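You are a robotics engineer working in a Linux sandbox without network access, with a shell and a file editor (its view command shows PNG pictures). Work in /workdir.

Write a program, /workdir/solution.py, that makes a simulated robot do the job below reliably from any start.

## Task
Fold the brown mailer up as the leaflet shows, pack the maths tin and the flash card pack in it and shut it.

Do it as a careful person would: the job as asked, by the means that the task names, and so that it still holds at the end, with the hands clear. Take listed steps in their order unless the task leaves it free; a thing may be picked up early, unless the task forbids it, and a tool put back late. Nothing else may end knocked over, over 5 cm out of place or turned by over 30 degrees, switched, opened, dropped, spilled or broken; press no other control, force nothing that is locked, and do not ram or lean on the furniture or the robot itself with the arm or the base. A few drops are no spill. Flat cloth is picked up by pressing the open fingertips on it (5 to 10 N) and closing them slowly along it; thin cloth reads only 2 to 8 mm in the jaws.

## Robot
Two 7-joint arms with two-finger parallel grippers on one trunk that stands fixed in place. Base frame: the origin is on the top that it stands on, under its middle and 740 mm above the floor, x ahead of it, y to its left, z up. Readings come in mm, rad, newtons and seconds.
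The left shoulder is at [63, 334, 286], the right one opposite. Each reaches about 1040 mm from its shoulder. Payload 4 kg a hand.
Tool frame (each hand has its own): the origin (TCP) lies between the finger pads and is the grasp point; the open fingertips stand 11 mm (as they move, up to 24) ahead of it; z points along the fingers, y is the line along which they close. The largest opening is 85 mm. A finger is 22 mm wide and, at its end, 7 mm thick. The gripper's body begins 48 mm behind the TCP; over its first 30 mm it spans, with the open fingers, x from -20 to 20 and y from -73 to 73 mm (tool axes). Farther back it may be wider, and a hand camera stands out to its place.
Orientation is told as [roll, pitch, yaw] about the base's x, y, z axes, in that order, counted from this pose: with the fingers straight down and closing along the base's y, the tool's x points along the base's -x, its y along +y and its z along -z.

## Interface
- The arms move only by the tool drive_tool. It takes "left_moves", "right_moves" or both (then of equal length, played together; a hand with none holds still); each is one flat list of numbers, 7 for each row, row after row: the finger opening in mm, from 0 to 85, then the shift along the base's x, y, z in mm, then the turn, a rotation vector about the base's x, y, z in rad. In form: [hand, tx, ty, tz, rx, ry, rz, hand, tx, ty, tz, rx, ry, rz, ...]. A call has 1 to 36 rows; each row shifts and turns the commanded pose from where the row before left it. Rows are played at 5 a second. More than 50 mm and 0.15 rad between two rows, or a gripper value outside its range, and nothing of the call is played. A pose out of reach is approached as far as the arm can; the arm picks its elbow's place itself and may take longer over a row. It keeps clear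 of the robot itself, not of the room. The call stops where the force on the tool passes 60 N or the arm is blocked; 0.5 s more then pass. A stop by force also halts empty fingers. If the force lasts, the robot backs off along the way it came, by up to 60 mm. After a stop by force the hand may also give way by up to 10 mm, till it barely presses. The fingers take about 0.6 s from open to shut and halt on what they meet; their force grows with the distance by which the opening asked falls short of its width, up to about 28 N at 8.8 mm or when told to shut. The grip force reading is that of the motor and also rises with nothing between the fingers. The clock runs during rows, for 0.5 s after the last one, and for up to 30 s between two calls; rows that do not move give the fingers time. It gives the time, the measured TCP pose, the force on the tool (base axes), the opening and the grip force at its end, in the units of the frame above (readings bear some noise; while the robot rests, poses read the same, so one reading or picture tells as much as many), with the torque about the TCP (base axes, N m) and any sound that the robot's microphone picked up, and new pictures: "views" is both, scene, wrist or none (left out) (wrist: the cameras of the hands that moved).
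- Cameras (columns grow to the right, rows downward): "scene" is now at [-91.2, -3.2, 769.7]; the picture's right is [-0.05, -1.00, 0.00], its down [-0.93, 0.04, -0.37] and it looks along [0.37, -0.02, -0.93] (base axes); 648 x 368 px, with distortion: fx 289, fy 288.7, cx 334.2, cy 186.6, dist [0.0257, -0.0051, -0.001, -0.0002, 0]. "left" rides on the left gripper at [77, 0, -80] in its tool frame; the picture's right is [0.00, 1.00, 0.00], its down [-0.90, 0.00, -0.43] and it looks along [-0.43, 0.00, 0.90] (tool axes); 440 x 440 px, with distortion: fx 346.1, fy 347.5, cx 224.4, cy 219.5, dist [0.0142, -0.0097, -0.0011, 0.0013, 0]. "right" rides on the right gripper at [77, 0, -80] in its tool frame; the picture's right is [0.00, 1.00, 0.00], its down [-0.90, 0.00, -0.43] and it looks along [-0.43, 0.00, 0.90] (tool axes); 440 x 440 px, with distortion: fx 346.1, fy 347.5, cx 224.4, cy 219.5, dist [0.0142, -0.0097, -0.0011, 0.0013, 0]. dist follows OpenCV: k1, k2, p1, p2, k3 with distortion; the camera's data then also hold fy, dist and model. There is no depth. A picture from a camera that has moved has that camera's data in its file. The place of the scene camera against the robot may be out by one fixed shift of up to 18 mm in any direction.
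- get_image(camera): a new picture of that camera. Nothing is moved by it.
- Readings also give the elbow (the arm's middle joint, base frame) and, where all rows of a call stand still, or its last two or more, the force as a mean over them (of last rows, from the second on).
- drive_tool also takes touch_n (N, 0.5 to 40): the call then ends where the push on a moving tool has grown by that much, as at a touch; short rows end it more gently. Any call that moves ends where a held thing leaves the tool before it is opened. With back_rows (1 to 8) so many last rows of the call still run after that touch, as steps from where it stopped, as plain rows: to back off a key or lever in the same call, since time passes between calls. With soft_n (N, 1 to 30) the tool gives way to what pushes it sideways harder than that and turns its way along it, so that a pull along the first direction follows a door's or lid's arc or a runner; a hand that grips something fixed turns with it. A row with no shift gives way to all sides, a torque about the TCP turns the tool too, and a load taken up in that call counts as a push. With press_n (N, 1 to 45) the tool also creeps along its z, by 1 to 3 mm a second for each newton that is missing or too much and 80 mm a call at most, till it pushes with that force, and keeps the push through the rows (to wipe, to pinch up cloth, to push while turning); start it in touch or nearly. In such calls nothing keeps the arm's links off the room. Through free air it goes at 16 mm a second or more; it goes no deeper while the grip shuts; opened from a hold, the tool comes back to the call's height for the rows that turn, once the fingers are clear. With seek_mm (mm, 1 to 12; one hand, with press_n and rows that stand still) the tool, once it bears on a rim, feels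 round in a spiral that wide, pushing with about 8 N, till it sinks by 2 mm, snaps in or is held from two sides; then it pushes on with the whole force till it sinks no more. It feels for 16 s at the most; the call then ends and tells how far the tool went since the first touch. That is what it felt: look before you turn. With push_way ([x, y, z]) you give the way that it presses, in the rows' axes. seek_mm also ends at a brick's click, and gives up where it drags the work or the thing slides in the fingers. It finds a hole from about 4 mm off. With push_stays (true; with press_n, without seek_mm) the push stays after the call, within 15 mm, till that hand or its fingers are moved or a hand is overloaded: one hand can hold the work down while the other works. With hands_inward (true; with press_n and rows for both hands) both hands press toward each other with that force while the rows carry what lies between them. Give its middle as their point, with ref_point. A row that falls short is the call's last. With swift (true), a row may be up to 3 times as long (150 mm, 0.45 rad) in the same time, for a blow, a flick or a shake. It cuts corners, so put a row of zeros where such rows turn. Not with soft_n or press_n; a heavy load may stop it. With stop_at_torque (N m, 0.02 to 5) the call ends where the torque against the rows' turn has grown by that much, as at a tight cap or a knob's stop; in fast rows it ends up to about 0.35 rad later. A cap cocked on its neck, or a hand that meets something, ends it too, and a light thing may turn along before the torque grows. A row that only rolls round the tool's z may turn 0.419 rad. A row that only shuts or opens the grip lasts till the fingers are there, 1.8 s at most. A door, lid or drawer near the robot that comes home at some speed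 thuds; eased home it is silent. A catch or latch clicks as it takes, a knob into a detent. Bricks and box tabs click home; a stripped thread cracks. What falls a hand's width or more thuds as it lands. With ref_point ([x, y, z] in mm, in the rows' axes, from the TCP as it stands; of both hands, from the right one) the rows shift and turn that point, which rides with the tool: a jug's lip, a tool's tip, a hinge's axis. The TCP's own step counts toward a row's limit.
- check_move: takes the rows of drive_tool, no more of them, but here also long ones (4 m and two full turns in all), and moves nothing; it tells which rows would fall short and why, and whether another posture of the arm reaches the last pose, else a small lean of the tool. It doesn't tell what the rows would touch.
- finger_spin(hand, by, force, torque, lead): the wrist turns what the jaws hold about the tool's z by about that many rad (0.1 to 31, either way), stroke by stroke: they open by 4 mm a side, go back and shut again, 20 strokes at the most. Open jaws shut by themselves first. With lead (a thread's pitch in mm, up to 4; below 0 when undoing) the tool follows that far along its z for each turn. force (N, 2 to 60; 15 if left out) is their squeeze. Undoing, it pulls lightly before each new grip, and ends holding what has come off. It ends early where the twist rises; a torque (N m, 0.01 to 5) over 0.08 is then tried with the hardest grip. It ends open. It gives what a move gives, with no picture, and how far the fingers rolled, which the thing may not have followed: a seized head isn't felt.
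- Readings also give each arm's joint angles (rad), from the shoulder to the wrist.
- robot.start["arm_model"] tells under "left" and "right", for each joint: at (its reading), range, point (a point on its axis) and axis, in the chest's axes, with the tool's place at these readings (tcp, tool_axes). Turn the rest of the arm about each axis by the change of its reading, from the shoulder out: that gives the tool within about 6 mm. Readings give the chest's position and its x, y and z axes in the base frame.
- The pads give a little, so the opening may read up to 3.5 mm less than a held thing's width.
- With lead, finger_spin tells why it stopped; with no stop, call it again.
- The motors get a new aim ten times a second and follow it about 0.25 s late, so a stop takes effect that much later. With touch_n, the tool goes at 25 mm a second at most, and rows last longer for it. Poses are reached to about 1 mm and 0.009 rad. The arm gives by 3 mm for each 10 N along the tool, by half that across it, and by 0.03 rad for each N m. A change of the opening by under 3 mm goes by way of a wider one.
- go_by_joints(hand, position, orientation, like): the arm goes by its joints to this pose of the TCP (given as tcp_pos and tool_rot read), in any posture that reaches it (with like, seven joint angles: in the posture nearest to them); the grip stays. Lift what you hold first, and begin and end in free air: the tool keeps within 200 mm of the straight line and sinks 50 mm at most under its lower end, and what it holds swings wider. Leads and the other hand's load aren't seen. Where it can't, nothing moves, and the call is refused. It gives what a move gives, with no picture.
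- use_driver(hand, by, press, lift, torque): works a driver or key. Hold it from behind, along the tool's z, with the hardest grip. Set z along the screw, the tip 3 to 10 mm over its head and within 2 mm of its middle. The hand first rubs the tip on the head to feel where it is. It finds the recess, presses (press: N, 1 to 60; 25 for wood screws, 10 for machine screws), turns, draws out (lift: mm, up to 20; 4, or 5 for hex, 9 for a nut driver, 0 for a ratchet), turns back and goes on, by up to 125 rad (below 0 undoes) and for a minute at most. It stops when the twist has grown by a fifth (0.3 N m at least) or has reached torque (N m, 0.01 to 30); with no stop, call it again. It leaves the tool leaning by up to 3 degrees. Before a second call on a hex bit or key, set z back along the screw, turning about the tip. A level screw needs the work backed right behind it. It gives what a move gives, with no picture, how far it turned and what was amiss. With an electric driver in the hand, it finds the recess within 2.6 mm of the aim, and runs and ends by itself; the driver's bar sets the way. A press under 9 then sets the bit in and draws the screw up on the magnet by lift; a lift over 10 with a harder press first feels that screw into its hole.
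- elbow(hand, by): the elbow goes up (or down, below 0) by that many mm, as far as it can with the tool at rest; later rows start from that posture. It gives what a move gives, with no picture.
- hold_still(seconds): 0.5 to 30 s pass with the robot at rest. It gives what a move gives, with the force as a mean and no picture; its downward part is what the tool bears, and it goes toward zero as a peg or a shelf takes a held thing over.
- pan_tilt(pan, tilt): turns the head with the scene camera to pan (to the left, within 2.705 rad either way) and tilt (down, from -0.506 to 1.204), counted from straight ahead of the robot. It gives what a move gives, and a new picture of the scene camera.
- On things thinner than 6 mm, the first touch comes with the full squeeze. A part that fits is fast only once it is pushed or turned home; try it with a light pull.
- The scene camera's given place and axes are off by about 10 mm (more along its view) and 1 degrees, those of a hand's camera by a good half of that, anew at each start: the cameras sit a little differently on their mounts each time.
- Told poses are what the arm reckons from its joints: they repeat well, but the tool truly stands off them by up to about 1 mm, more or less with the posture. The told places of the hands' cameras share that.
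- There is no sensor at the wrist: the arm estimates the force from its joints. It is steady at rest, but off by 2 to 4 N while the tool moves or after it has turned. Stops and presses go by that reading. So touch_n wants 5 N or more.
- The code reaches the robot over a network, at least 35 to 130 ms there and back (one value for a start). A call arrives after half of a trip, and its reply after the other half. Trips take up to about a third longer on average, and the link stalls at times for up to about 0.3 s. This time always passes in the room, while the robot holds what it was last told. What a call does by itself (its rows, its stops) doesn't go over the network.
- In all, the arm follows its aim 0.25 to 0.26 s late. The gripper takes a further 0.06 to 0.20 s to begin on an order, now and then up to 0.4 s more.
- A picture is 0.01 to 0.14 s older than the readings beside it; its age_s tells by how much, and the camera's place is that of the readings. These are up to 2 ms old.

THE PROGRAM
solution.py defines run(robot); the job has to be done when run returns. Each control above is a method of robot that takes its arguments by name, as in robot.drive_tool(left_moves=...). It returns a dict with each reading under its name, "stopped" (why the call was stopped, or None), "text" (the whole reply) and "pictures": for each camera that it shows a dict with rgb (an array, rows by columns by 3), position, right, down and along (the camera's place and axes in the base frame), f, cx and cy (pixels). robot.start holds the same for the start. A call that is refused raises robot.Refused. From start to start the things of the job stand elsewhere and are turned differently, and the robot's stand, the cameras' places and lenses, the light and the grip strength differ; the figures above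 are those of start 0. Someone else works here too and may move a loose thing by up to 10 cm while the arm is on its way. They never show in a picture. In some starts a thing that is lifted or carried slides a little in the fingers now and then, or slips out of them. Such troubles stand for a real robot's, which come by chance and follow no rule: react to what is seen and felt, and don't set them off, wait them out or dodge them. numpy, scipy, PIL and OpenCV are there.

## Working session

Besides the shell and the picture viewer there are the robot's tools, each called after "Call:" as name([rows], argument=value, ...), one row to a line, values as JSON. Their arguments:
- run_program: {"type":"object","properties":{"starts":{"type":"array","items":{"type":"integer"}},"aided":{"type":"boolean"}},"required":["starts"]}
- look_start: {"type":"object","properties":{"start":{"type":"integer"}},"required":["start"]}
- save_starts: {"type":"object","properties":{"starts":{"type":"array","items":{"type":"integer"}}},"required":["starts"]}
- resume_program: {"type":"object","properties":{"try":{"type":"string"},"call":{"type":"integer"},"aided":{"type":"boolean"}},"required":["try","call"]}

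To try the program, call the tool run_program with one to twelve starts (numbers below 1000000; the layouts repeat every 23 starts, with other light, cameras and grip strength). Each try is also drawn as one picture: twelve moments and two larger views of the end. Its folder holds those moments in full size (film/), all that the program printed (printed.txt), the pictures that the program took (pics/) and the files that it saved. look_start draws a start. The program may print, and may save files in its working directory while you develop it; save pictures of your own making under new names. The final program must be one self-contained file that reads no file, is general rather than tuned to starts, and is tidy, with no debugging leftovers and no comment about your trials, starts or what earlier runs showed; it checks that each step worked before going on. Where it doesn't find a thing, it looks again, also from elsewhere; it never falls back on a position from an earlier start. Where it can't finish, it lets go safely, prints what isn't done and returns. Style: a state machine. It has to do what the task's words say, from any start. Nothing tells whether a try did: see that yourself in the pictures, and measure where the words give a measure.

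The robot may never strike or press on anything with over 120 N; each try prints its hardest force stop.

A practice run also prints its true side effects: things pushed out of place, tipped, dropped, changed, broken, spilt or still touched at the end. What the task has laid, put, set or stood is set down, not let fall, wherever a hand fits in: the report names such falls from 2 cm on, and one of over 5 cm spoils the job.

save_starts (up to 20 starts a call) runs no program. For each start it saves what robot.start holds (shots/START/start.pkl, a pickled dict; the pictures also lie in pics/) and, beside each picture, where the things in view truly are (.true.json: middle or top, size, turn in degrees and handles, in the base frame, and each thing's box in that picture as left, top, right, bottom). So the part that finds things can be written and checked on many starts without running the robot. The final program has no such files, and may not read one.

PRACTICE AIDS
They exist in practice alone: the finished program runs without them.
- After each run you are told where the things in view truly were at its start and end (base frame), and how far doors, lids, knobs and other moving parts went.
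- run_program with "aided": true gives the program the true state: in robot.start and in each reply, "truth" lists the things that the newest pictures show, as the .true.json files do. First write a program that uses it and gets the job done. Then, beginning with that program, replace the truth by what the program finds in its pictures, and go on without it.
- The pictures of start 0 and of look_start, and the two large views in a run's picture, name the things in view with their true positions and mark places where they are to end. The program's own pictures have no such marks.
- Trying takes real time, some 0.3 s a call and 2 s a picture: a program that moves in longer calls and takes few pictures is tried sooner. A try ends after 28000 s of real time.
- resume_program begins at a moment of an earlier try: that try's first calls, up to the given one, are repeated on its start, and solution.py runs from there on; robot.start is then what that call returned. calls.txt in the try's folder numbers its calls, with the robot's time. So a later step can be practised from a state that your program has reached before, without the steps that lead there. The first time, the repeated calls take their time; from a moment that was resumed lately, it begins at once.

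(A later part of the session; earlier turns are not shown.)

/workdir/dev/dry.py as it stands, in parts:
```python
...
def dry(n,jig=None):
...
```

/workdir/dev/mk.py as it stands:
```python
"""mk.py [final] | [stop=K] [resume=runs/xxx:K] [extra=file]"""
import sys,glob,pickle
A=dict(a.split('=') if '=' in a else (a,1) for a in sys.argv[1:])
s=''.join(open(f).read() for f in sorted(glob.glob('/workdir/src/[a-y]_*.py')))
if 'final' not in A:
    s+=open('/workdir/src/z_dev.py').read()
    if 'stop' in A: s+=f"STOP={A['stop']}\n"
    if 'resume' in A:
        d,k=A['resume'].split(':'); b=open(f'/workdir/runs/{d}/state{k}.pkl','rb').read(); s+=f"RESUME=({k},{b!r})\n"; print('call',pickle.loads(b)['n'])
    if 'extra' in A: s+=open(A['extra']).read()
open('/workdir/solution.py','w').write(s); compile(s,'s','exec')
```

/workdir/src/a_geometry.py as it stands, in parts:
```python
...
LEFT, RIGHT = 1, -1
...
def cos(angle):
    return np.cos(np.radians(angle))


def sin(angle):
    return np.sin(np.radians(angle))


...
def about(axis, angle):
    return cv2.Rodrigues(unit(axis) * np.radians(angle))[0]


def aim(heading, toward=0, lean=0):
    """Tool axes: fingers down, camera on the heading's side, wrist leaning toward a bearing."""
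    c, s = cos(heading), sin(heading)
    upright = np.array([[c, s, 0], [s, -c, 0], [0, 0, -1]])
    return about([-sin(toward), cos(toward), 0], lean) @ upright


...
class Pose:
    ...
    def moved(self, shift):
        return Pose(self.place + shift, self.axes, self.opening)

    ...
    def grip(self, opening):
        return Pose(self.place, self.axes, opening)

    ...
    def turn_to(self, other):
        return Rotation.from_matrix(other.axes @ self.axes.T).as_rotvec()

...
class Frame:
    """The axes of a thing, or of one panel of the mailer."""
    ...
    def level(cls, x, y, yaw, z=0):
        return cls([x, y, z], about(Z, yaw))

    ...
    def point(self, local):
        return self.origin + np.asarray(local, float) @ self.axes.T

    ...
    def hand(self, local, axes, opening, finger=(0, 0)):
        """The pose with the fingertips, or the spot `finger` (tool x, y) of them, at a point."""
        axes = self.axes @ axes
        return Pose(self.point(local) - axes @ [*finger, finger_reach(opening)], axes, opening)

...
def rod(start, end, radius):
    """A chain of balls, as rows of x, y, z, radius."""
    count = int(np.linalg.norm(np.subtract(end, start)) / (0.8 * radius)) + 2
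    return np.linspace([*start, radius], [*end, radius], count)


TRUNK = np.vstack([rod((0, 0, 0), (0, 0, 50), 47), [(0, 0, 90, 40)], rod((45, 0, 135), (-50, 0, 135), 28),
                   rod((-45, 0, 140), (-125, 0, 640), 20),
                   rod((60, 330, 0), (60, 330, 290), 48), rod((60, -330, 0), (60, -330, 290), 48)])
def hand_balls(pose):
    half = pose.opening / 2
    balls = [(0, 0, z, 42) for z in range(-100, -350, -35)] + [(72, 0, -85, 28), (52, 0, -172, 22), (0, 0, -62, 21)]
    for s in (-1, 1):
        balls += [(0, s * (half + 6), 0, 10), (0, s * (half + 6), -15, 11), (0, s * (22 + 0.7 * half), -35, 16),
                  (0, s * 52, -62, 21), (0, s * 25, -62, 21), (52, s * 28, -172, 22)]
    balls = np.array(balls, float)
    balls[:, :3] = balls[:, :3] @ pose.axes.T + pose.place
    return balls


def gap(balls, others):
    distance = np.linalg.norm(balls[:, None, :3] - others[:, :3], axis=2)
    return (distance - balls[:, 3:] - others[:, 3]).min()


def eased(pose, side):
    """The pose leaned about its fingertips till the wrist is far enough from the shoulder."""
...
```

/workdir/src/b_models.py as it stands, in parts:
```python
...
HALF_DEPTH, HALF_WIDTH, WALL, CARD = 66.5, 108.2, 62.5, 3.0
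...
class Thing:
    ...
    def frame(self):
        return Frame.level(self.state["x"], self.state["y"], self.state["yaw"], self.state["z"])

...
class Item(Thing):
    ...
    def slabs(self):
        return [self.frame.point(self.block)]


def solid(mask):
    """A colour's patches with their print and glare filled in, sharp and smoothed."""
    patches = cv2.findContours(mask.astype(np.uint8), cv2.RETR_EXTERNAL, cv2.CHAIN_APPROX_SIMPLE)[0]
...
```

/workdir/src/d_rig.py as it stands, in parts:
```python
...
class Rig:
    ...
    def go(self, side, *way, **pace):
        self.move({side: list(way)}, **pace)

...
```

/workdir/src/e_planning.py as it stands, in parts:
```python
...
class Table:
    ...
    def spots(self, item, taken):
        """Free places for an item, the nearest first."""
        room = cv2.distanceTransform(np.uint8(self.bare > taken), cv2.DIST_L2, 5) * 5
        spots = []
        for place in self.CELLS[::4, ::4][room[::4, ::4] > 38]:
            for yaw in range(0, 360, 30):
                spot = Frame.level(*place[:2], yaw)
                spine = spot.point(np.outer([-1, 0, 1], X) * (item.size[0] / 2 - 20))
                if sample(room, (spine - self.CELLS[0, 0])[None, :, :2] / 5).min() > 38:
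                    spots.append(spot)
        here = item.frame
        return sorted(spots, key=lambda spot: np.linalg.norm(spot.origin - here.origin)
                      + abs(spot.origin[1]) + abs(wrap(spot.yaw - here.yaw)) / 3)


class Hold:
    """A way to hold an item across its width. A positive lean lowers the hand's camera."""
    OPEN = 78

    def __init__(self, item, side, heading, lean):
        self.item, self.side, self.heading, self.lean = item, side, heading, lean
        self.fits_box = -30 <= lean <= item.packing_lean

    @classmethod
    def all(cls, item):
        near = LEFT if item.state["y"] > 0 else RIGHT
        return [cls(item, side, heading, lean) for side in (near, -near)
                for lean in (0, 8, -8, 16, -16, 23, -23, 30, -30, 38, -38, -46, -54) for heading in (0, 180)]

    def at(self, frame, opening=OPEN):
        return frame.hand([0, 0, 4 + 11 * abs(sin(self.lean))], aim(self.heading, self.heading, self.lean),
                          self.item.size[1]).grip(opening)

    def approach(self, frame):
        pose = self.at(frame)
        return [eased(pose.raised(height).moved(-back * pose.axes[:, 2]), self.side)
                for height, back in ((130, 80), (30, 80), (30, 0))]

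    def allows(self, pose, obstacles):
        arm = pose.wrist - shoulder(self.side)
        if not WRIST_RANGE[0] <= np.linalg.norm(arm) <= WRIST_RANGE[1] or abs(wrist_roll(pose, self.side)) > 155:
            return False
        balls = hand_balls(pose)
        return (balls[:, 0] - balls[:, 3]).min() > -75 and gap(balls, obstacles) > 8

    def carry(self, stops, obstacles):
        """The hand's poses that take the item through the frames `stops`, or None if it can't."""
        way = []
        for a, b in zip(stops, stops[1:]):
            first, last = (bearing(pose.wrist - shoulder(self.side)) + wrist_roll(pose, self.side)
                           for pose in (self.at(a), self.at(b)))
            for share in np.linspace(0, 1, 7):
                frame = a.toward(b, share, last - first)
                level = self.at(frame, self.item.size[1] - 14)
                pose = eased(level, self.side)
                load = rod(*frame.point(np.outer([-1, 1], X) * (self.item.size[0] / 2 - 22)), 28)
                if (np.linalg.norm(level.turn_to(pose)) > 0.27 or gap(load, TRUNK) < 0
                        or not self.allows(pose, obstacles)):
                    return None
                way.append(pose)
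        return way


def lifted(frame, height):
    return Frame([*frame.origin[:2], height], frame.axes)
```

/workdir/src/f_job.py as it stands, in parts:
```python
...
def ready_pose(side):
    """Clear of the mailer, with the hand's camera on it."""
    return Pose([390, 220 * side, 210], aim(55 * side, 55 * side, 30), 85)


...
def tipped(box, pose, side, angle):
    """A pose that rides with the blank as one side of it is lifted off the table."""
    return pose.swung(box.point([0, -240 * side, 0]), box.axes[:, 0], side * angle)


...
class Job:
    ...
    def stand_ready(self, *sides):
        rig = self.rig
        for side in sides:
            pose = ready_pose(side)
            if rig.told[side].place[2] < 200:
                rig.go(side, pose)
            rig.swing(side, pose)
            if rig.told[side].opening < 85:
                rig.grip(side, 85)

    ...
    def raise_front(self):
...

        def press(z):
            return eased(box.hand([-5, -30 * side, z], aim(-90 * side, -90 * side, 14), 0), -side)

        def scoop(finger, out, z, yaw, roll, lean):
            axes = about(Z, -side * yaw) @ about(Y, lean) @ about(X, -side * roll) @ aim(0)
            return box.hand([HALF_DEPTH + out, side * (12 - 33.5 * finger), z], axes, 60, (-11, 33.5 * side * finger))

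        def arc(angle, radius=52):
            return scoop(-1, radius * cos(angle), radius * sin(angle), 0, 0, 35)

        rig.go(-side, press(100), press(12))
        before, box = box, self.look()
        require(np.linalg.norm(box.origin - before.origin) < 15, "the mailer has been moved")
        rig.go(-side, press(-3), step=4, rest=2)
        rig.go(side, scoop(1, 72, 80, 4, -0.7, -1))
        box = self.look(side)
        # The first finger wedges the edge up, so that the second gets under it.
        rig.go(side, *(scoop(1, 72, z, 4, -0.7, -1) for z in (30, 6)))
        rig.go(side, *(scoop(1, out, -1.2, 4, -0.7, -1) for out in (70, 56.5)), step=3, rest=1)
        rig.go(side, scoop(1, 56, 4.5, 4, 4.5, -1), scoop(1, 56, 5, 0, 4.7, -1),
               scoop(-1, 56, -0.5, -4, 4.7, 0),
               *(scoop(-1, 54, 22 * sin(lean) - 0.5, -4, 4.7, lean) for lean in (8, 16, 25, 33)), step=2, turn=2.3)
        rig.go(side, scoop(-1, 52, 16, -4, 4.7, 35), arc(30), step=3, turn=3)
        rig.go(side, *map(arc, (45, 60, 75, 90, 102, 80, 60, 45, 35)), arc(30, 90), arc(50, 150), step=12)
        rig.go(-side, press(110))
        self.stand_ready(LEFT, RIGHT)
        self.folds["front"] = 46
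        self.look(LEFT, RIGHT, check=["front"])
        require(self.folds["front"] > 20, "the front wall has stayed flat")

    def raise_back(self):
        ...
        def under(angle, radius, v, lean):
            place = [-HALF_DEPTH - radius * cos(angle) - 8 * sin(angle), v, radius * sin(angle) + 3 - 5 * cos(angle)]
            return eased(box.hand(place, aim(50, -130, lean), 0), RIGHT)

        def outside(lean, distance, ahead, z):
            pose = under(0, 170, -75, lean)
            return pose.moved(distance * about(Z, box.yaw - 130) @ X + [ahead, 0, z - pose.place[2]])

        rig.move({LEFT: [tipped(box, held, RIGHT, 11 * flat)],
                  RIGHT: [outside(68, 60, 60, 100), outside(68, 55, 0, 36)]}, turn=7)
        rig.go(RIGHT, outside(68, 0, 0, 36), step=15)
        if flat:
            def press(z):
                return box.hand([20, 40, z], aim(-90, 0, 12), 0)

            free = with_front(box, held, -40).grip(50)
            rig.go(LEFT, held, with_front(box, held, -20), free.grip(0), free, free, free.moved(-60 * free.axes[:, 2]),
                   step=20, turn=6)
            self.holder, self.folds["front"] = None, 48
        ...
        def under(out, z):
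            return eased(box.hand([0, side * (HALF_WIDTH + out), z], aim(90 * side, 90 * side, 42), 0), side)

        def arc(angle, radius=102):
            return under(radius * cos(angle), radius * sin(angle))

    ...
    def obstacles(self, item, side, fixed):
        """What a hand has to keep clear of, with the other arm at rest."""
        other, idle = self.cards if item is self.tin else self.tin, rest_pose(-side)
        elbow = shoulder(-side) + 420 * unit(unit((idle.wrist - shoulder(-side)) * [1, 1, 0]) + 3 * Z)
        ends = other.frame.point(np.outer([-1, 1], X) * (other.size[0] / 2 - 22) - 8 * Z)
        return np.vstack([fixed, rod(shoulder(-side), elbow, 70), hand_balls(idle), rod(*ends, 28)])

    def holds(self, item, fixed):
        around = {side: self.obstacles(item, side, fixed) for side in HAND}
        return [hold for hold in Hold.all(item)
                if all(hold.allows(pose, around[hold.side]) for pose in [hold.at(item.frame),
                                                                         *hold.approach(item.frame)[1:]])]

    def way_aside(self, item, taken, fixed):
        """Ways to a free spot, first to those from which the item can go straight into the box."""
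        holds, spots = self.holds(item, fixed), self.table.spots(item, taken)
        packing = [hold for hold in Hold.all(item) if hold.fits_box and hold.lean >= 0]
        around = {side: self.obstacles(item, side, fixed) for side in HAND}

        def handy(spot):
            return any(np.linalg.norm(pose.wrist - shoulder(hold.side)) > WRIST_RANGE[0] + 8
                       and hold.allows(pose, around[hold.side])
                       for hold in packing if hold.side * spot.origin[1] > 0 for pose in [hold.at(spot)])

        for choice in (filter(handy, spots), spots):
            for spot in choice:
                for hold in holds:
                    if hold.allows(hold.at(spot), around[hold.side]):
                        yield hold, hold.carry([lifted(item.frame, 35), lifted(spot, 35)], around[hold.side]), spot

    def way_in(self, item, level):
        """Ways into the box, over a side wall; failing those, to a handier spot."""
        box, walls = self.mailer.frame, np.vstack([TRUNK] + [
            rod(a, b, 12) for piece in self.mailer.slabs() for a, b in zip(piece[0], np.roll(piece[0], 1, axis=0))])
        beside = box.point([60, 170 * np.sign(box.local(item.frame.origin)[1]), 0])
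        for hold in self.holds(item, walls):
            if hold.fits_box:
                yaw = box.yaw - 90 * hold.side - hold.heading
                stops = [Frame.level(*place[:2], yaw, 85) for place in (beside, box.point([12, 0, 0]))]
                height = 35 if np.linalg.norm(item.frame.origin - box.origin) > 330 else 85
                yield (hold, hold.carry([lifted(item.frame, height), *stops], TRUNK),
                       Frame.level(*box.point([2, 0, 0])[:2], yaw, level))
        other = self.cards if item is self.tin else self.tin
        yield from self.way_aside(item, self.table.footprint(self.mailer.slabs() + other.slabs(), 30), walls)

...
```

```bash
cd /workdir; cat > dev/ed.py <<'E'
def sub(f,*pairs):
    f='/workdir/src/'+f; s=open(f).read()
    for a,b in zip(pairs[::2],pairs[1::2]):
        if isinstance(a,tuple):
            assert s.count(a[0])==1,(s.count(a[0]),a[0]); i=s.index(a[0]); j=s.index(a[1],i); s=s[:i]+b+s[j:]
        else: assert s.count(a)==1,(s.count(a),a); s=s.replace(a,b)
    open(f,'w').write(s)
E
cd dev; python3 - <<'E'
from ed import sub
sub('a_geometry.py','''    balls = [(0, 0, z, 42) for z in range(-100, -350, -35)] + [(72, 0, -85, 28), (52, 0, -172, 22), (0, 0, -62, 21)]
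''','''    balls = [(0, 0, z, 42) for z in range(-100, -350, -35)]
    balls += [(0, 0, -62, 21), (-35, 0, -100, 22), (72, 0, -85, 28), (52, 0, -172, 22)]
''')
sub('e_planning.py',('class Hold:','    def approach'),'''class Hold:
    """A way to hold an item across its width, `offset` from its middle. A positive lean lowers the camera."""
    OPEN = 78

    def __init__(self, item, side, heading, lean, offset):
        self.item, self.side, self.heading, self.lean, self.offset = item, side, heading, lean, offset
        self.fits_box = -30 <= lean <= item.packing_lean and not offset

    @classmethod
    def all(cls, item):
        near, end = LEFT if item.state["y"] > 0 else RIGHT, item.size[0] / 2 - 16
        return [cls(item, side, heading, lean, offset)
                for offset in (0, end / 2, -end / 2, end, -end) for side in (near, -near)
                for lean in (0, 8, -8, 16, -16, 23, -23, 30, -30, 38, -38, -46, -54) for heading in (0, 180)]

    def at(self, frame, opening=OPEN):
        return frame.hand([self.offset, 0, 4 + 11 * abs(sin(self.lean))], aim(self.heading, self.heading, self.lean),
                          self.item.size[1]).grip(opening)

''','''                load = rod(*frame.point(np.outer([-1, 1], X) * (self.item.size[0] / 2 - 22)), 28)
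                if (np.linalg.norm(level.turn_to(pose)) > 0.27 or gap(load, TRUNK) < 0
''','''                if (np.linalg.norm(level.turn_to(pose)) > 0.27 or gap(self.item.balls(frame), TRUNK) < least
''','''        way = []
''','''        way, least = [], min(gap(self.item.balls(stops[0]), TRUNK), 0) - 1
''')
sub('b_models.py','''        return [self.frame.point(self.block)]
''','''        return [self.frame.point(self.block)]

    def balls(self, frame):
        return rod(*frame.point(np.outer([-1, 1], X) * (self.size[0] / 2 - 22) - 8 * Z), 28)
''')
sub('f_job.py','''        ends = other.frame.point(np.outer([-1, 1], X) * (other.size[0] / 2 - 22) - 8 * Z)
''','','rod(*ends, 28)]','other.balls(other.frame)]',
('''        for choice in (filter(handy''','    def way_in'),'''        start = lifted(item.frame, 35)
        handy_spots = list(filter(handy, spots))
        for route in [], *([Frame(start.origin + 150 * about(Z, way) @ X, start.axes)] for way in (0, 60, -60)):
            for spot, hold in itertools.product(handy_spots, holds[:12]):
                if hold.allows(hold.at(spot), around[hold.side]):
                    yield hold, hold.carry([start, *route, lifted(spot, 35)], around[hold.side]), spot

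''','"""Ways to a free spot, first to those from which','"""Ways to a free spot from which',
'''        def outside(lean, distance, ahead, z):
            pose = under(0, 170, -75, lean)
            return pose.moved(distance * about(Z, box.yaw - 130) @ X + [ahead, 0, z - pose.place[2]])
''','''        def outside(distance, ahead, height):
            return under(0, 170, -75, 61).moved(distance * about(Z, box.yaw - 130) @ X + [ahead, 0, height])
''','''[tipped(box, held, RIGHT, 11 * flat)],
                  RIGHT: [outside(68, 60, 60, 100), outside(68, 55, 0, 36)]}''','''[tipped(box, held, RIGHT, 11 * flat)],
                  RIGHT: [outside(60, 60, 90), outside(55, 0, 24)]}''','outside(68, 0, 0, 36)','outside(0, 0, 24)',
'''        def press(z):
            return eased(box.hand([-5, -30 * side, z], aim(-90 * side, -90 * side, 14), 0), -side)
''','''        def press(spot, z):
            return eased(box.hand([*spot, z], aim(-90 * side, -90 * side, 14), 0), -side)
''','''        rig.go(-side, press(100), press(12))
''','''        scooping = np.vstack([TRUNK, hand_balls(scoop(1, 56, 0, 4, 4, -1)), hand_balls(arc(102))])
        spot = max(((u, v * side) for u in (-5, 5, 15) for v in (-30, 10, 50, -80)),
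                   key=lambda spot: min(gap(hand_balls(press(spot, 0)), scooping), 8))
        rig.go(-side, press(spot, 100), press(spot, 12))
''','rig.go(-side, press(-3)','rig.go(-side, press(spot, -3)','rig.go(-side, press(110))','rig.go(-side, press(spot, 110))')
E
python3 mk.py; time python3 dry.py
```

```text
0 473s f(71,168,109)l16>240,320,180 m(247,-449,-152)r16>260,-200,-150 m(260,-200,-150)r8>box f(240,320,180)l16>box [shut:1289 hands 4]
1 514s m(261,-404,-168)r16>260,-200,180 m(260,-200,180)r8>box f(247,367,128)r16>box [shut:1289 hands 4]
2 0s FAIL make room no hand can move the maths tin ['133,-154,0,113', '221,508,0,16'] 
3 533s m(205,-326,-59)r30>280,-360,-30 m(280,-360,-30)r8>box f(205,343,14)l23>240,240,0 3s f(240,240,0)l16>box [shut:1289 hands 4]
4 535s m(194,-336,-101)r38>300,-360,-120 m(300,-360,-120)r8>box f(193,400,-164)l23>240,240,180 3s f(240,240,180)l16>box [shut:1289 hands 4]
5 0s FAIL make room no hand can move the maths tin ['249,-200,0,-146', '255,473,0,-67'] 
6 490s m(217,-380,85)l-8>box f(216,397,-144)l16>box [shut:1289 hands 4]
7 510s m(240,-347,147)r16>240,-480,180 m(240,-480,180)r8>box f(207,407,-49)r-23>box [shut:1289 hands 4]
8 488s f(168,232,145)l23>240,320,180 m(307,-410,103)r0>box f(240,320,180)l16>box [shut:1289 hands 4]
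9 0s FAIL make room no hand can move the flash card pack ['177,-522,0,64', '74,208,0,-142'] 
10 0s FAIL make room no hand can move the maths tin ['7,-119,0,150', '218,460,0,-151'] 
11 477s m(235,-346,144)r16>240,-480,180 m(240,-480,180)r8>box f(189,441,-34)l30>220,260,-30 f(220,260,-30)r0>box [raise_front:940 trunk -12] [raise_front:954 trunk -10] [shut:1289 hands 4]
12 483s m(68,-205,10)r38>280,-360,-30 m(280,-360,-30)r8>box f(339,395,94)l0>box [shut:1289 hands 4]
13 480s m(118,-191,-135)l8>280,440,150 m(280,440,150)l8>box f(313,550,-28)l0>box [shut:1289 hands 4]
14 0s FAIL make room no hand can move the maths tin ['174,-182,0,-56', '229,561,0,25'] 
15 459s m(150,-188,54)l0>320,480,90 m(320,480,90)l0>box f(174,518,-172)l16>box [shut:1289 hands 4]
16 534s m(202,-367,-158)r30>240,-200,180 m(240,-200,180)r8>box f(217,353,176)l23>240,240,180 3s f(240,240,180)l16>box [shut:1289 hands 4]
17 365s m(172,-207,-49)r-46>300,360,-60 m(300,360,-60)l8>box f(20,466,25)l38>0,500,90 2s f(0,500,90)l16>0,500,90 2s f(0,500,90)l16>0,500,90 2s FAIL pack the flash cards the flash card pack is not in the box ['232,9,3,-105', '0,500,0,90'] [stand_ready:812 hands -40]
18 459s m(93,-162,15)l8>280,440,90 m(280,440,90)l8>box f(203,611,-95)l0>box [shut:1289 hands 4]
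19 478s m(40,-178,-178)l8>180,540,180 m(180,540,180)l8>box f(227,430,7)l16>box [shift:1184 wristl 245] [shut:1289 hands 4]
20 508s m(195,-356,-128)r30>300,-340,-120 m(300,-340,-120)r8>box f(234,364,91)l-30>box [shut:1289 hands 4]
21 534s m(250,-328,180)r16>300,-360,-120 f(307,299,122)l8>300,320,150 m(300,-360,-120)r8>box f(300,320,150)l8>box [shut:1289 hands 4]
22 453s m(179,-219,36)l-8>300,360,120 m(300,360,120)l8>box f(201,528,-179)l8>box [shut:1289 hands 4]
real	0m53.516s
user	0m53.184s
sys	0m0.316s
```

```bash
cd /workdir/dev; python3 - <<'E'
from ed import sub
sub('f_job.py',('''        handy_spots = list''','    def way_in'),'''        for route in [], *([Frame(start.origin + 150 * about(Z, way) @ X, start.axes)] for way in (0, 60, -60)):
            for choice in filter(handy, spots), spots:
                for spot, hold in itertools.product(choice, holds[:10]):
                    if hold.allows(hold.at(spot), around[hold.side]):
                        yield hold, hold.carry([start, *route, lifted(spot, 35)], around[hold.side]), spot

''','"""Ways to a free spot from which','"""Ways to a free spot, first to those from which',
'''        for side in sides:
            pose = ready_pose(side)''','''        for side in sorted(sides, key=lambda s: s * rig.told[s].place[1]):
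            pose = ready_pose(side)''')
sub('e_planning.py','''[room[::4, ::4] > 38]:
''','''[room[::4, ::4] > 38]:
            if place[0] < 180 or np.linalg.norm(place - item.frame.origin) < 30:
                continue
''')
E
cat > t.py <<'E'
from dry import *
for n in (2,5,9,10,14,17,19): print(dry(n))
box=Frame.level(140,35,-5); side=1
def scoop(finger, out, z, yaw, roll, lean):
    axes = about(Z, -side * yaw) @ about(Y, lean) @ about(X, -side * roll) @ aim(0)
    return box.hand([HALF_DEPTH + out, side * (12 - 33.5 * finger), z], axes, 60, (-11, 33.5 * side * finger))
S=np.vstack([hand_balls(scoop(1, 56, 0, 4, 4, -1)), hand_balls(scoop(-1,52*cos(102),52*sin(102),0,0,35))])
for hd in (-90,-70,-50):
  for u in (-5,15):
    print(hd,u,[(v,round(gap(b,TRUNK)),round(gap(b,S))) for v in (-30,10,50,-60,-85) for b in [hand_balls(box.hand([u,v,0],aim(hd,hd,14),0))]])
E
python3 t.py
```

```text
2 479s m(133,-154,113)r16>260,-340,30 m(260,-340,30)l-16>box f(221,508,16)l8>box [shut:1291 hands 4]
5 482s m(249,-200,-146)r16>260,-340,-150 m(260,-340,-150)l-16>box f(255,473,-67)l16>box [shut:1291 hands 4]
9 481s f(74,208,-142)r8>180,320,0 m(177,-522,64)l-46>180,-260,60 m(180,-260,60)l0>box f(180,320,0)r8>box [raise_side:1048 wristr 238] [raise_side:1049 wristr 238] [roll:1068 wristr 246] [roll:1068 wristl 246] [shut:1291 hands 4]
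10 0s FAIL make room no hand can move the maths tin ['7,-119,0,150', '218,460,0,-151'] 
14 451s m(174,-182,-56)l8>260,-340,30 m(260,-340,30)l-16>box f(229,561,25)l0>box [shut:1291 hands 4]
17 469s m(172,-207,-49)r-46>300,360,-60 m(300,360,-60)l8>box f(20,466,25)l38>240,320,0 f(240,320,0)l16>box [shut:1291 hands 4]
19 475s m(40,-178,-178)l16>280,-340,-150 m(280,-340,-150)r8>box f(227,430,7)l16>box [shut:1291 hands 4]
-90 -5 [(-30, 14, 14), (10, 20, 8), (50, 22, 10), (-60, 24, 33), (-85, 36, 52)]
-90 15 [(-30, 27, -2), (10, 33, -8), (50, 39, -4), (-60, 35, 21), (-85, 49, 42)]
-70 -5 [(-30, 24, 4), (10, 21, 16), (50, 39, 3), (-60, 36, 18), (-85, 44, 35)]
-70 15 [(-30, 37, -13), (10, 35, 2), (50, 51, -15), (-60, 50, 3), (-85, 62, 24)]
-50 -5 [(-30, 36, 7), (10, 30, 7), (50, 42, -9), (-60, 35, 9), (-85, 43, 23)]
-50 15 [(-30, 53, -9), (10, 46, -6), (50, 56, -24), (-60, 55, -7), (-85, 61, 9)]
```

```bash
cd /workdir; ls; wc -l src/*; cat src/a_geometry.py src/b_models.py
```

```text
dev
pics
runs
shots
solution.py
src
start0
  177 src/a_geometry.py
  111 src/b_models.py
  179 src/c_vision.py
  103 src/d_rig.py
   92 src/e_planning.py
  678 src/f_job.py
   74 src/z_dev.py
 1414 total
"""Fold a die-cut mailer, pack a maths tin and a flash card pack in it, and shut it.

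Lengths are in mm and angles in degrees. The mailer's own axes are u (towards its
front wall), v (to the left of that) and z (up). A side is +1 (left) or -1 (right).
"""
import itertools
import re

import cv2
import numpy as np
from scipy.spatial.transform import Rotation

LEFT, RIGHT = 1, -1
HAND = {LEFT: "left", RIGHT: "right"}
X, Y, Z = np.eye(3)


# ---------------------------------------------------------------- geometry

def unit(vector):
    vector = np.asarray(vector, float)
    return vector / np.maximum(np.linalg.norm(vector, axis=-1, keepdims=True), 1e-9)


def cos(angle):
    return np.cos(np.radians(angle))


def sin(angle):
    return np.sin(np.radians(angle))


def wrap(angle, period=360):
    return (angle + period / 2) % period - period / 2


def bearing(vector):
    return np.degrees(np.arctan2(vector[1], vector[0]))


def about(axis, angle):
    return cv2.Rodrigues(unit(axis) * np.radians(angle))[0]


def aim(heading, toward=0, lean=0):
    """Tool axes: fingers down, camera on the heading's side, wrist leaning toward a bearing."""
    c, s = cos(heading), sin(heading)
    upright = np.array([[c, s, 0], [s, -c, 0], [0, 0, -1]])
    return about([-sin(toward), cos(toward), 0], lean) @ upright


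def finger_reach(opening):
    """How far the fingertips stand ahead of the TCP."""
    return 23.8 + 57.15 * (np.sqrt(1 - (opening / 114.3 - 0.11) ** 2) - 0.994)


class Pose:
    """A hand's TCP, tool axes and finger opening."""

    def __init__(self, place, axes, opening):
        self.place, self.axes, self.opening = np.array(place, float), axes, float(opening)

    @property
    def tip(self):
        return self.place + self.axes[:, 2] * finger_reach(self.opening)

    @property
    def wrist(self):
        return self.place - self.axes[:, 2] * 309.5

    def moved(self, shift):
        return Pose(self.place + shift, self.axes, self.opening)

    def raised(self, height):
        return self.moved(Z * height)

    def grip(self, opening):
        return Pose(self.place, self.axes, opening)

    def swung(self, point, axis, angle):
        turn = about(axis, angle)
        return Pose(point + turn @ (self.place - point), turn @ self.axes, self.opening)

    def turn_to(self, other):
        return Rotation.from_matrix(other.axes @ self.axes.T).as_rotvec()

    def toward(self, other, share):
        return Pose(self.place + (other.place - self.place) * share,
                    cv2.Rodrigues(self.turn_to(other) * share)[0] @ self.axes,
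                    self.opening + (other.opening - self.opening) * share)


class Frame:
    """The axes of a thing, or of one panel of the mailer."""

    def __init__(self, origin, axes):
        self.origin, self.axes = np.array(origin, float), axes

    @classmethod
    def level(cls, x, y, yaw, z=0):
        return cls([x, y, z], about(Z, yaw))

    @property
    def yaw(self):
        return bearing(self.axes[:, 0])

    def point(self, local):
        return self.origin + np.asarray(local, float) @ self.axes.T

    def local(self, point):
        return (np.asarray(point, float) - self.origin) @ self.axes

    def hand(self, local, axes, opening, finger=(0, 0)):
        """The pose with the fingertips, or the spot `finger` (tool x, y) of them, at a point."""
        axes = self.axes @ axes
        return Pose(self.point(local) - axes @ [*finger, finger_reach(opening)], axes, opening)

    def toward(self, other, share, turn=None):
        """The level frame part of the way to another."""
        x, y, z = self.origin + (other.origin - self.origin) * share
        return Frame.level(x, y, self.yaw + (wrap(other.yaw - self.yaw) if turn is None else turn) * share, z)

    def take_along(self, pose, other):
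        """Where a pose ends up that rides with this frame to the other one."""
        return Pose(other.point(self.local(pose.place)), other.axes @ self.axes.T @ pose.axes, pose.opening)


# ---------------------------------------------------------------- the robot's shape

WRIST_RANGE = (256, 700)


def shoulder(side):
    return np.array([63, 334 * side, 286.0])


def rod(start, end, radius):
    """A chain of balls, as rows of x, y, z, radius."""
    count = int(np.linalg.norm(np.subtract(end, start)) / (0.8 * radius)) + 2
    return np.linspace([*start, radius], [*end, radius], count)


TRUNK = np.vstack([rod((0, 0, 0), (0, 0, 50), 47), [(0, 0, 90, 40)], rod((45, 0, 135), (-50, 0, 135), 28),
                   rod((-45, 0, 140), (-125, 0, 640), 20),
                   rod((60, 330, 0), (60, 330, 290), 48), rod((60, -330, 0), (60, -330, 290), 48)])


def hand_balls(pose):
    half = pose.opening / 2
    balls = [(0, 0, z, 42) for z in range(-100, -350, -35)]
    balls += [(0, 0, -62, 21), (-35, 0, -100, 22), (72, 0, -85, 28), (52, 0, -172, 22)]
    for s in (-1, 1):
        balls += [(0, s * (half + 6), 0, 10), (0, s * (half + 6), -15, 11), (0, s * (22 + 0.7 * half), -35, 16),
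                  (0, s * 52, -62, 21), (0, s * 25, -62, 21), (52, s * 28, -172, 22)]
    balls = np.array(balls, float)
    balls[:, :3] = balls[:, :3] @ pose.axes.T + pose.place
    return balls


def gap(balls, others):
    distance = np.linalg.norm(balls[:, None, :3] - others[:, :3], axis=2)
    return (distance - balls[:, 3:] - others[:, 3]).min()


def eased(pose, side):
    """The pose leaned about its fingertips till the wrist is far enough from the shoulder."""
    for _ in range(45):
        arm = pose.wrist - shoulder(side)
        if np.linalg.norm(arm) >= WRIST_RANGE[0]:
            break
        pose = pose.swung(pose.tip, np.cross(arm, pose.axes[:, 2]), 1)
    return pose


def wrist_roll(pose, side):
    """How far the hand's camera is turned from pointing away from the shoulder."""
    return wrap(bearing(pose.axes[:, 0]) - bearing(pose.wrist - shoulder(side)))


# ---------------------------------------------------------------- the things

HALF_DEPTH, HALF_WIDTH, WALL, CARD = 66.5, 108.2, 62.5, 3.0
LID_DEPTH, LID_HALF_WIDTH = 129.0, 96.7


def die_cut():
    """The flat blank: name -> (parent, way it leaves the parent, place of the crease, outline)."""
    def mirrored(half):
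        return half + [(u, -v) for u, v in half[::-1]]

    def strip(*half):
        return list(half) + [(-u, v) for u, v in half[::-1]]

    panels = {
        "base": (None, X, 0, mirrored([(66.5, 108.2), (-66.5, 108.2)])),
        "front": ("base", X, 66.5, mirrored([(129.3, 105), (66.5, 105)])),
        "back": ("base", -X, 66.5, mirrored([(-66.5, 105), (-129, 105)])),
        "lid": ("back", -X, 129, mirrored([(-129, 96.7), (-258, 96.7)])),
        "tuck": ("lid", -X, 258, mirrored([(-258, 92), (-301, 92), (-310, 88), (-314, 79)])),
    }
    ear = [(68, 105), (126, 105), (124, 143), (110, 167), (68, 167)]
    wing = [(-131, 96.7), (-141, 120), (-160, 139), (-186, 149), (-232, 149), (-251, 96.7)]
    for s in (LEFT, RIGHT):
        for name, parent, crease, outline in (
                ("front ear", "front", 105, ear),
                ("back ear", "back", 105, [(-u, v) for u, v in ear]),
                ("outer", "base", 108.2, strip((66.5, 108.2), (66.5, 171.2))),
                ("top", ("outer", s), 171.2, strip((63, 171.2), (63, 178))),
                ("inner", ("top", s), 178, strip((61, 178), (61, 238))),
                ("wing", "lid", 96.7, wing)):
            panels[name, s] = (parent, s * Y, crease, [(u, s * v) for u, v in outline])
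    return panels


def slab(outline, thickness):
    """The lower and the upper face of a flat piece, both counter-clockwise."""
    outline = np.array(outline, np.float32)
    if cv2.contourArea(outline, oriented=True) < 0:
        outline = outline[::-1]
    return np.array([[(u, v, z) for u, v in outline] for z in (0, thickness)], float)


class Thing:
    """Something made of convex slabs, placed by the numbers in `state`."""

    @property
    def frame(self):
        return Frame.level(self.state["x"], self.state["y"], self.state["yaw"], self.state["z"])

    def put(self, frame):
        self.state.update(zip("xyz", frame.origin), yaw=frame.yaw)


class Mailer(Thing):
    PANELS = {name: (parent, np.cross(way, Z), way * crease + Z * CARD / 2, slab(outline, CARD))
              for name, (parent, way, crease, outline) in die_cut().items()}

    def __init__(self):
        self.state = dict.fromkeys([*self.PANELS, "x", "y", "z", "yaw"], 0.0)

    def frames(self):
        frames = {None: self.frame}
        for name, (parent, axis, crease, _) in self.PANELS.items():
            fold = about(axis, self.state[name])
            frames[name] = Frame(frames[parent].point(crease - fold @ crease), frames[parent].axes @ fold)
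        return frames

    def slabs(self):
        frames = self.frames()
        return [frames[name].point(panel[3]) for name, panel in self.PANELS.items()]

    @staticmethod
    def colour(red, green, blue):
        """Which pixels are card, and a measure of it that mixes evenly across an edge."""
        return (2 * np.log(red / green) + np.log(red / blue) > 0.56) & (red - blue > 7), 2 * red - green - blue


class Item(Thing):
    """A block to be packed; its u axis is its long one."""

    def __init__(self, name, size, colour, packing_lean):
        self.name, self.size, self.colour, self.packing_lean = name, np.array(size, float), colour, packing_lean
        self.state = dict.fromkeys(["x", "y", "z", "yaw"], 0.0)
        self.block = slab(self.size[:2] / 2 * [(1, 1), (-1, 1), (-1, -1), (1, -1)], size[2])

    def slabs(self):
        return [self.frame.point(self.block)]

    def balls(self, frame):
        return rod(*frame.point(np.outer([-1, 1], X) * (self.size[0] / 2 - 22) - 8 * Z), 28)


def solid(mask):
    """A colour's patches with their print and glare filled in, sharp and smoothed."""
    patches = cv2.findContours(mask.astype(np.uint8), cv2.RETR_EXTERNAL, cv2.CHAIN_APPROX_SIMPLE)[0]
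    filled = np.zeros(mask.shape, np.float32)
    for patch in patches:
        if cv2.contourArea(patch) > 20:
            cv2.fillConvexPoly(filled, cv2.convexHull(patch), 1)
    return filled, 100 * cv2.blur(filled, (3, 3))


def tin_colour(red, green, blue):
    return solid((blue > np.minimum(1.45 * red + 4, red + 35)) & (blue > 1.1 * green))


def pack_colour(red, green, blue):
    return solid(green > 1.15 * np.maximum(red, blue) + 3)
```

```bash
cd /workdir; cat src/d_rig.py src/e_planning.py
```

```text
# ---------------------------------------------------------------- moving

class Setback(Exception):
    """A step did not go as it should."""


class Rig:
    """The two arms and the cameras."""

    def __init__(self, robot):
        self.robot, self.reading = robot, robot.start
        self.told = {side: self.measured(side) for side in HAND}
        self.cameras = {name: Camera() for name in ("scene", *HAND.values())}
        self.clicks = 0

    def width(self, side):
        return self.reading[HAND[side] + "_width"]

    def force(self, side):
        return np.array(self.reading[HAND[side] + "_contact_force"])

    def measured(self, side):
        axes = Rotation.from_euler("xyz", self.reading[HAND[side] + "_tool_rot"]).as_matrix() @ aim(180)
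        return Pose(self.reading[HAND[side] + "_tcp_pos"], axes, np.clip(self.width(side), 0, 85))

    def arm_balls(self, side):
        pose, elbow = self.measured(side), self.reading[HAND[side] + "_elbow"]
        return np.vstack([hand_balls(pose), rod(shoulder(side), elbow, 50), rod(elbow, pose.wrist, 45)])

    def take(self, reply):
        self.reading = reply
        self.clicks += (reply.get("heard") or "").count("click")

    def catch_up(self, sides):
        for side in sides:
            self.told[side] = self.measured(side).grip(self.told[side].opening)

    def view(self, camera):
        picture = self.robot.get_image(camera=camera)["pictures"][camera]
        return View(picture, self.cameras[camera], np.vstack([TRUNK, *map(self.arm_balls, HAND)]))

    def rows(self, ways, step, turn):
        """Cut the hands' ways into rows, so that they pass their n-th poses together."""
        rows = {side: [self.told[side]] for side in ways}
        for n in range(max(map(len, ways.values()))):
            legs = {side: (rows[side][-1], way[min(n, len(way) - 1)]) for side, way in ways.items()}
            count = int(np.ceil(max(max(np.linalg.norm(b.place - a.place) / step, abs(b.opening - a.opening) / 30,
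                                        np.degrees(np.linalg.norm(a.turn_to(b))) / turn, 1)
                                    for a, b in legs.values()) - 1e-6))
            for side, (a, b) in legs.items():
                rows[side] += [a.toward(b, (i + 1) / count) for i in range(count)]
        return {side: poses[1:] for side, poses in rows.items()}

    def as_moves(self, rows):
        return {HAND[side] + "_moves": [float(number) for a, b in zip([self.told[side], *poses], poses)
                                        for number in (b.opening, *(b.place - a.place), *a.turn_to(b))]
                for side, poses in rows.items()}

    def move(self, ways, step=40, turn=8, rest=0, laden=False):
        """Move hands through poses, `step` mm or `turn` degrees a row, then stay for `rest` rows."""
        ways = {side: way + way[-1:] * rest for side, way in ways.items()}
        while all(ways.values()):
            rows = self.rows(ways, step, turn)
            batch = {side: poses[:36] for side, poses in rows.items()}
            self.take(self.robot.drive_tool(**self.as_moves(batch)))
            stopped = self.reading["stopped"] or ""
            row = re.search(r"row (\d+)", stopped)
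            played = max(int(row.group(1)), 1) if row else 36
            self.told.update({side: poses[:played][-1] for side, poses in rows.items()})
            if stopped or "out of reach" in self.reading["text"]:
                self.catch_up(ways)
                if laden or "left the tool" not in stopped:  # card that springs out of open fingers is no mishap
                    raise Setback(stopped or "a pose is out of reach")
            ways = {side: poses[played:] for side, poses in rows.items()}

    def go(self, side, *way, **pace):
        self.move({side: list(way)}, **pace)

    def grip(self, side, opening):
        self.go(side, self.told[side].grip(opening), rest=2)

    def can_go(self, side, way):
        try:
            return "every row is in reach" in self.robot.check_move(**self.as_moves({side: way}))["text"]
        except self.robot.Refused:
            return False

    def swing(self, side, pose):
        """Go by the joints, through free air, to a pose with the elbow up and the wrist unwound."""
        posture, here = self.reading[HAND[side] + "_joint angles"], self.told[side]
        if abs(posture[2]) < 0.4 and np.allclose([here.place, *here.axes], [pose.place, *pose.axes], atol=0.01):
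            return
        azimuth = bearing(pose.wrist - shoulder(side))
        like = [-side * np.radians(azimuth), 0.4, 0, 1.6, 0, 1.2, -side * np.radians(wrist_roll(pose, side))]
        self.take(self.robot.go_by_joints(
            hand=HAND[side], position=pose.place.tolist(), like=[float(angle) for angle in like],
            orientation=Rotation.from_matrix(pose.axes @ aim(180).T).as_euler("xyz").tolist()))
        self.told[side] = pose.grip(self.told[side].opening)
        if self.reading["stopped"]:
            self.catch_up([side])
            raise Setback(self.reading["stopped"])


# ---------------------------------------------------------------- finding room and ways for the items

class Table:
    """A map of the bare part of the work top, in cells of 5 mm."""
    CELLS = np.stack([*np.meshgrid(np.arange(0, 600, 5), np.arange(-700, 700, 5)), np.zeros((280, 120))], axis=-1)

    def __init__(self, views, things):
        votes = known = 0
        for view in views:
            green = view.rgb[..., 1]
            grey = (np.abs(np.log(view.rgb / green[..., None])).max(axis=2) < 0.085) & (view.hidden == 0)
            bare = grey & (green > 0.55 * np.percentile(green * grey, 90))
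            pixels = view.project(self.CELLS)
            votes += sample((2.0 * bare - 1) * (1 - view.hidden), pixels)
            known += sum(sample(view.silhouette(thing), pixels) for thing in things)
        bare = cv2.morphologyEx(np.uint8(votes > 0), cv2.MORPH_OPEN, np.ones((5, 5)))
        self.edge = np.percentile((bare * self.CELLS[..., 0])[60:-60].max(axis=1), 75)
        self.bare = (bare | cv2.dilate(np.uint8(known > 0), np.ones((9, 9)))) & (self.CELLS[..., 0] < self.edge)

    def footprint(self, slabs, margin):
        cells = fill_hulls(self.bare.shape, [(piece - self.CELLS[0, 0])[..., :2] / 5 for piece in slabs])
        return cv2.dilate(cells, cv2.getStructuringElement(cv2.MORPH_ELLIPSE, (margin // 5 * 2 + 1,) * 2))

    def spots(self, item, taken):
        """Free places for an item, the nearest first."""
        room = cv2.distanceTransform(np.uint8(self.bare > taken), cv2.DIST_L2, 5) * 5
        spots = []
        for place in self.CELLS[::4, ::4][room[::4, ::4] > 38]:
            if place[0] < 180 or np.linalg.norm(place - item.frame.origin) < 30:
                continue
            for yaw in range(0, 360, 30):
                spot = Frame.level(*place[:2], yaw)
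                spine = spot.point(np.outer([-1, 0, 1], X) * (item.size[0] / 2 - 20))
                if sample(room, (spine - self.CELLS[0, 0])[None, :, :2] / 5).min() > 38:
                    spots.append(spot)
        here = item.frame
        return sorted(spots, key=lambda spot: np.linalg.norm(spot.origin - here.origin)
                      + abs(spot.origin[1]) + abs(wrap(spot.yaw - here.yaw)) / 3)


class Hold:
    """A way to hold an item across its width, `offset` from its middle. A positive lean lowers the camera."""
    OPEN = 78

    def __init__(self, item, side, heading, lean, offset):
        self.item, self.side, self.heading, self.lean, self.offset = item, side, heading, lean, offset
        self.fits_box = -30 <= lean <= item.packing_lean and not offset

    @classmethod
    def all(cls, item):
        near, end = LEFT if item.state["y"] > 0 else RIGHT, item.size[0] / 2 - 16
        return [cls(item, side, heading, lean, offset)
                for offset in (0, end / 2, -end / 2, end, -end) for side in (near, -near)
                for lean in (0, 8, -8, 16, -16, 23, -23, 30, -30, 38, -38, -46, -54) for heading in (0, 180)]

    def at(self, frame, opening=OPEN):
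        return frame.hand([self.offset, 0, 4 + 11 * abs(sin(self.lean))], aim(self.heading, self.heading, self.lean),
                          self.item.size[1]).grip(opening)

    def approach(self, frame):
        pose = self.at(frame)
        return [eased(pose.raised(height).moved(-back * pose.axes[:, 2]), self.side)
                for height, back in ((130, 80), (30, 80), (30, 0))]

    def allows(self, pose, obstacles):
        arm = pose.wrist - shoulder(self.side)
        if not WRIST_RANGE[0] <= np.linalg.norm(arm) <= WRIST_RANGE[1] or abs(wrist_roll(pose, self.side)) > 155:
            return False
        balls = hand_balls(pose)
        return (balls[:, 0] - balls[:, 3]).min() > -75 and gap(balls, obstacles) > 8

    def carry(self, stops, obstacles):
        """The hand's poses that take the item through the frames `stops`, or None if it can't."""
        way, least = [], min(gap(self.item.balls(stops[0]), TRUNK), 0) - 1
        for a, b in zip(stops, stops[1:]):
            first, last = (bearing(pose.wrist - shoulder(self.side)) + wrist_roll(pose, self.side)
                           for pose in (self.at(a), self.at(b)))
            for share in np.linspace(0, 1, 7):
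                frame = a.toward(b, share, last - first)
                level = self.at(frame, self.item.size[1] - 14)
                pose = eased(level, self.side)
                if (np.linalg.norm(level.turn_to(pose)) > 0.27 or gap(self.item.balls(frame), TRUNK) < least
                        or not self.allows(pose, obstacles)):
                    return None
                way.append(pose)
        return way


def lifted(frame, height):
    return Frame([*frame.origin[:2], height], frame.axes)
```

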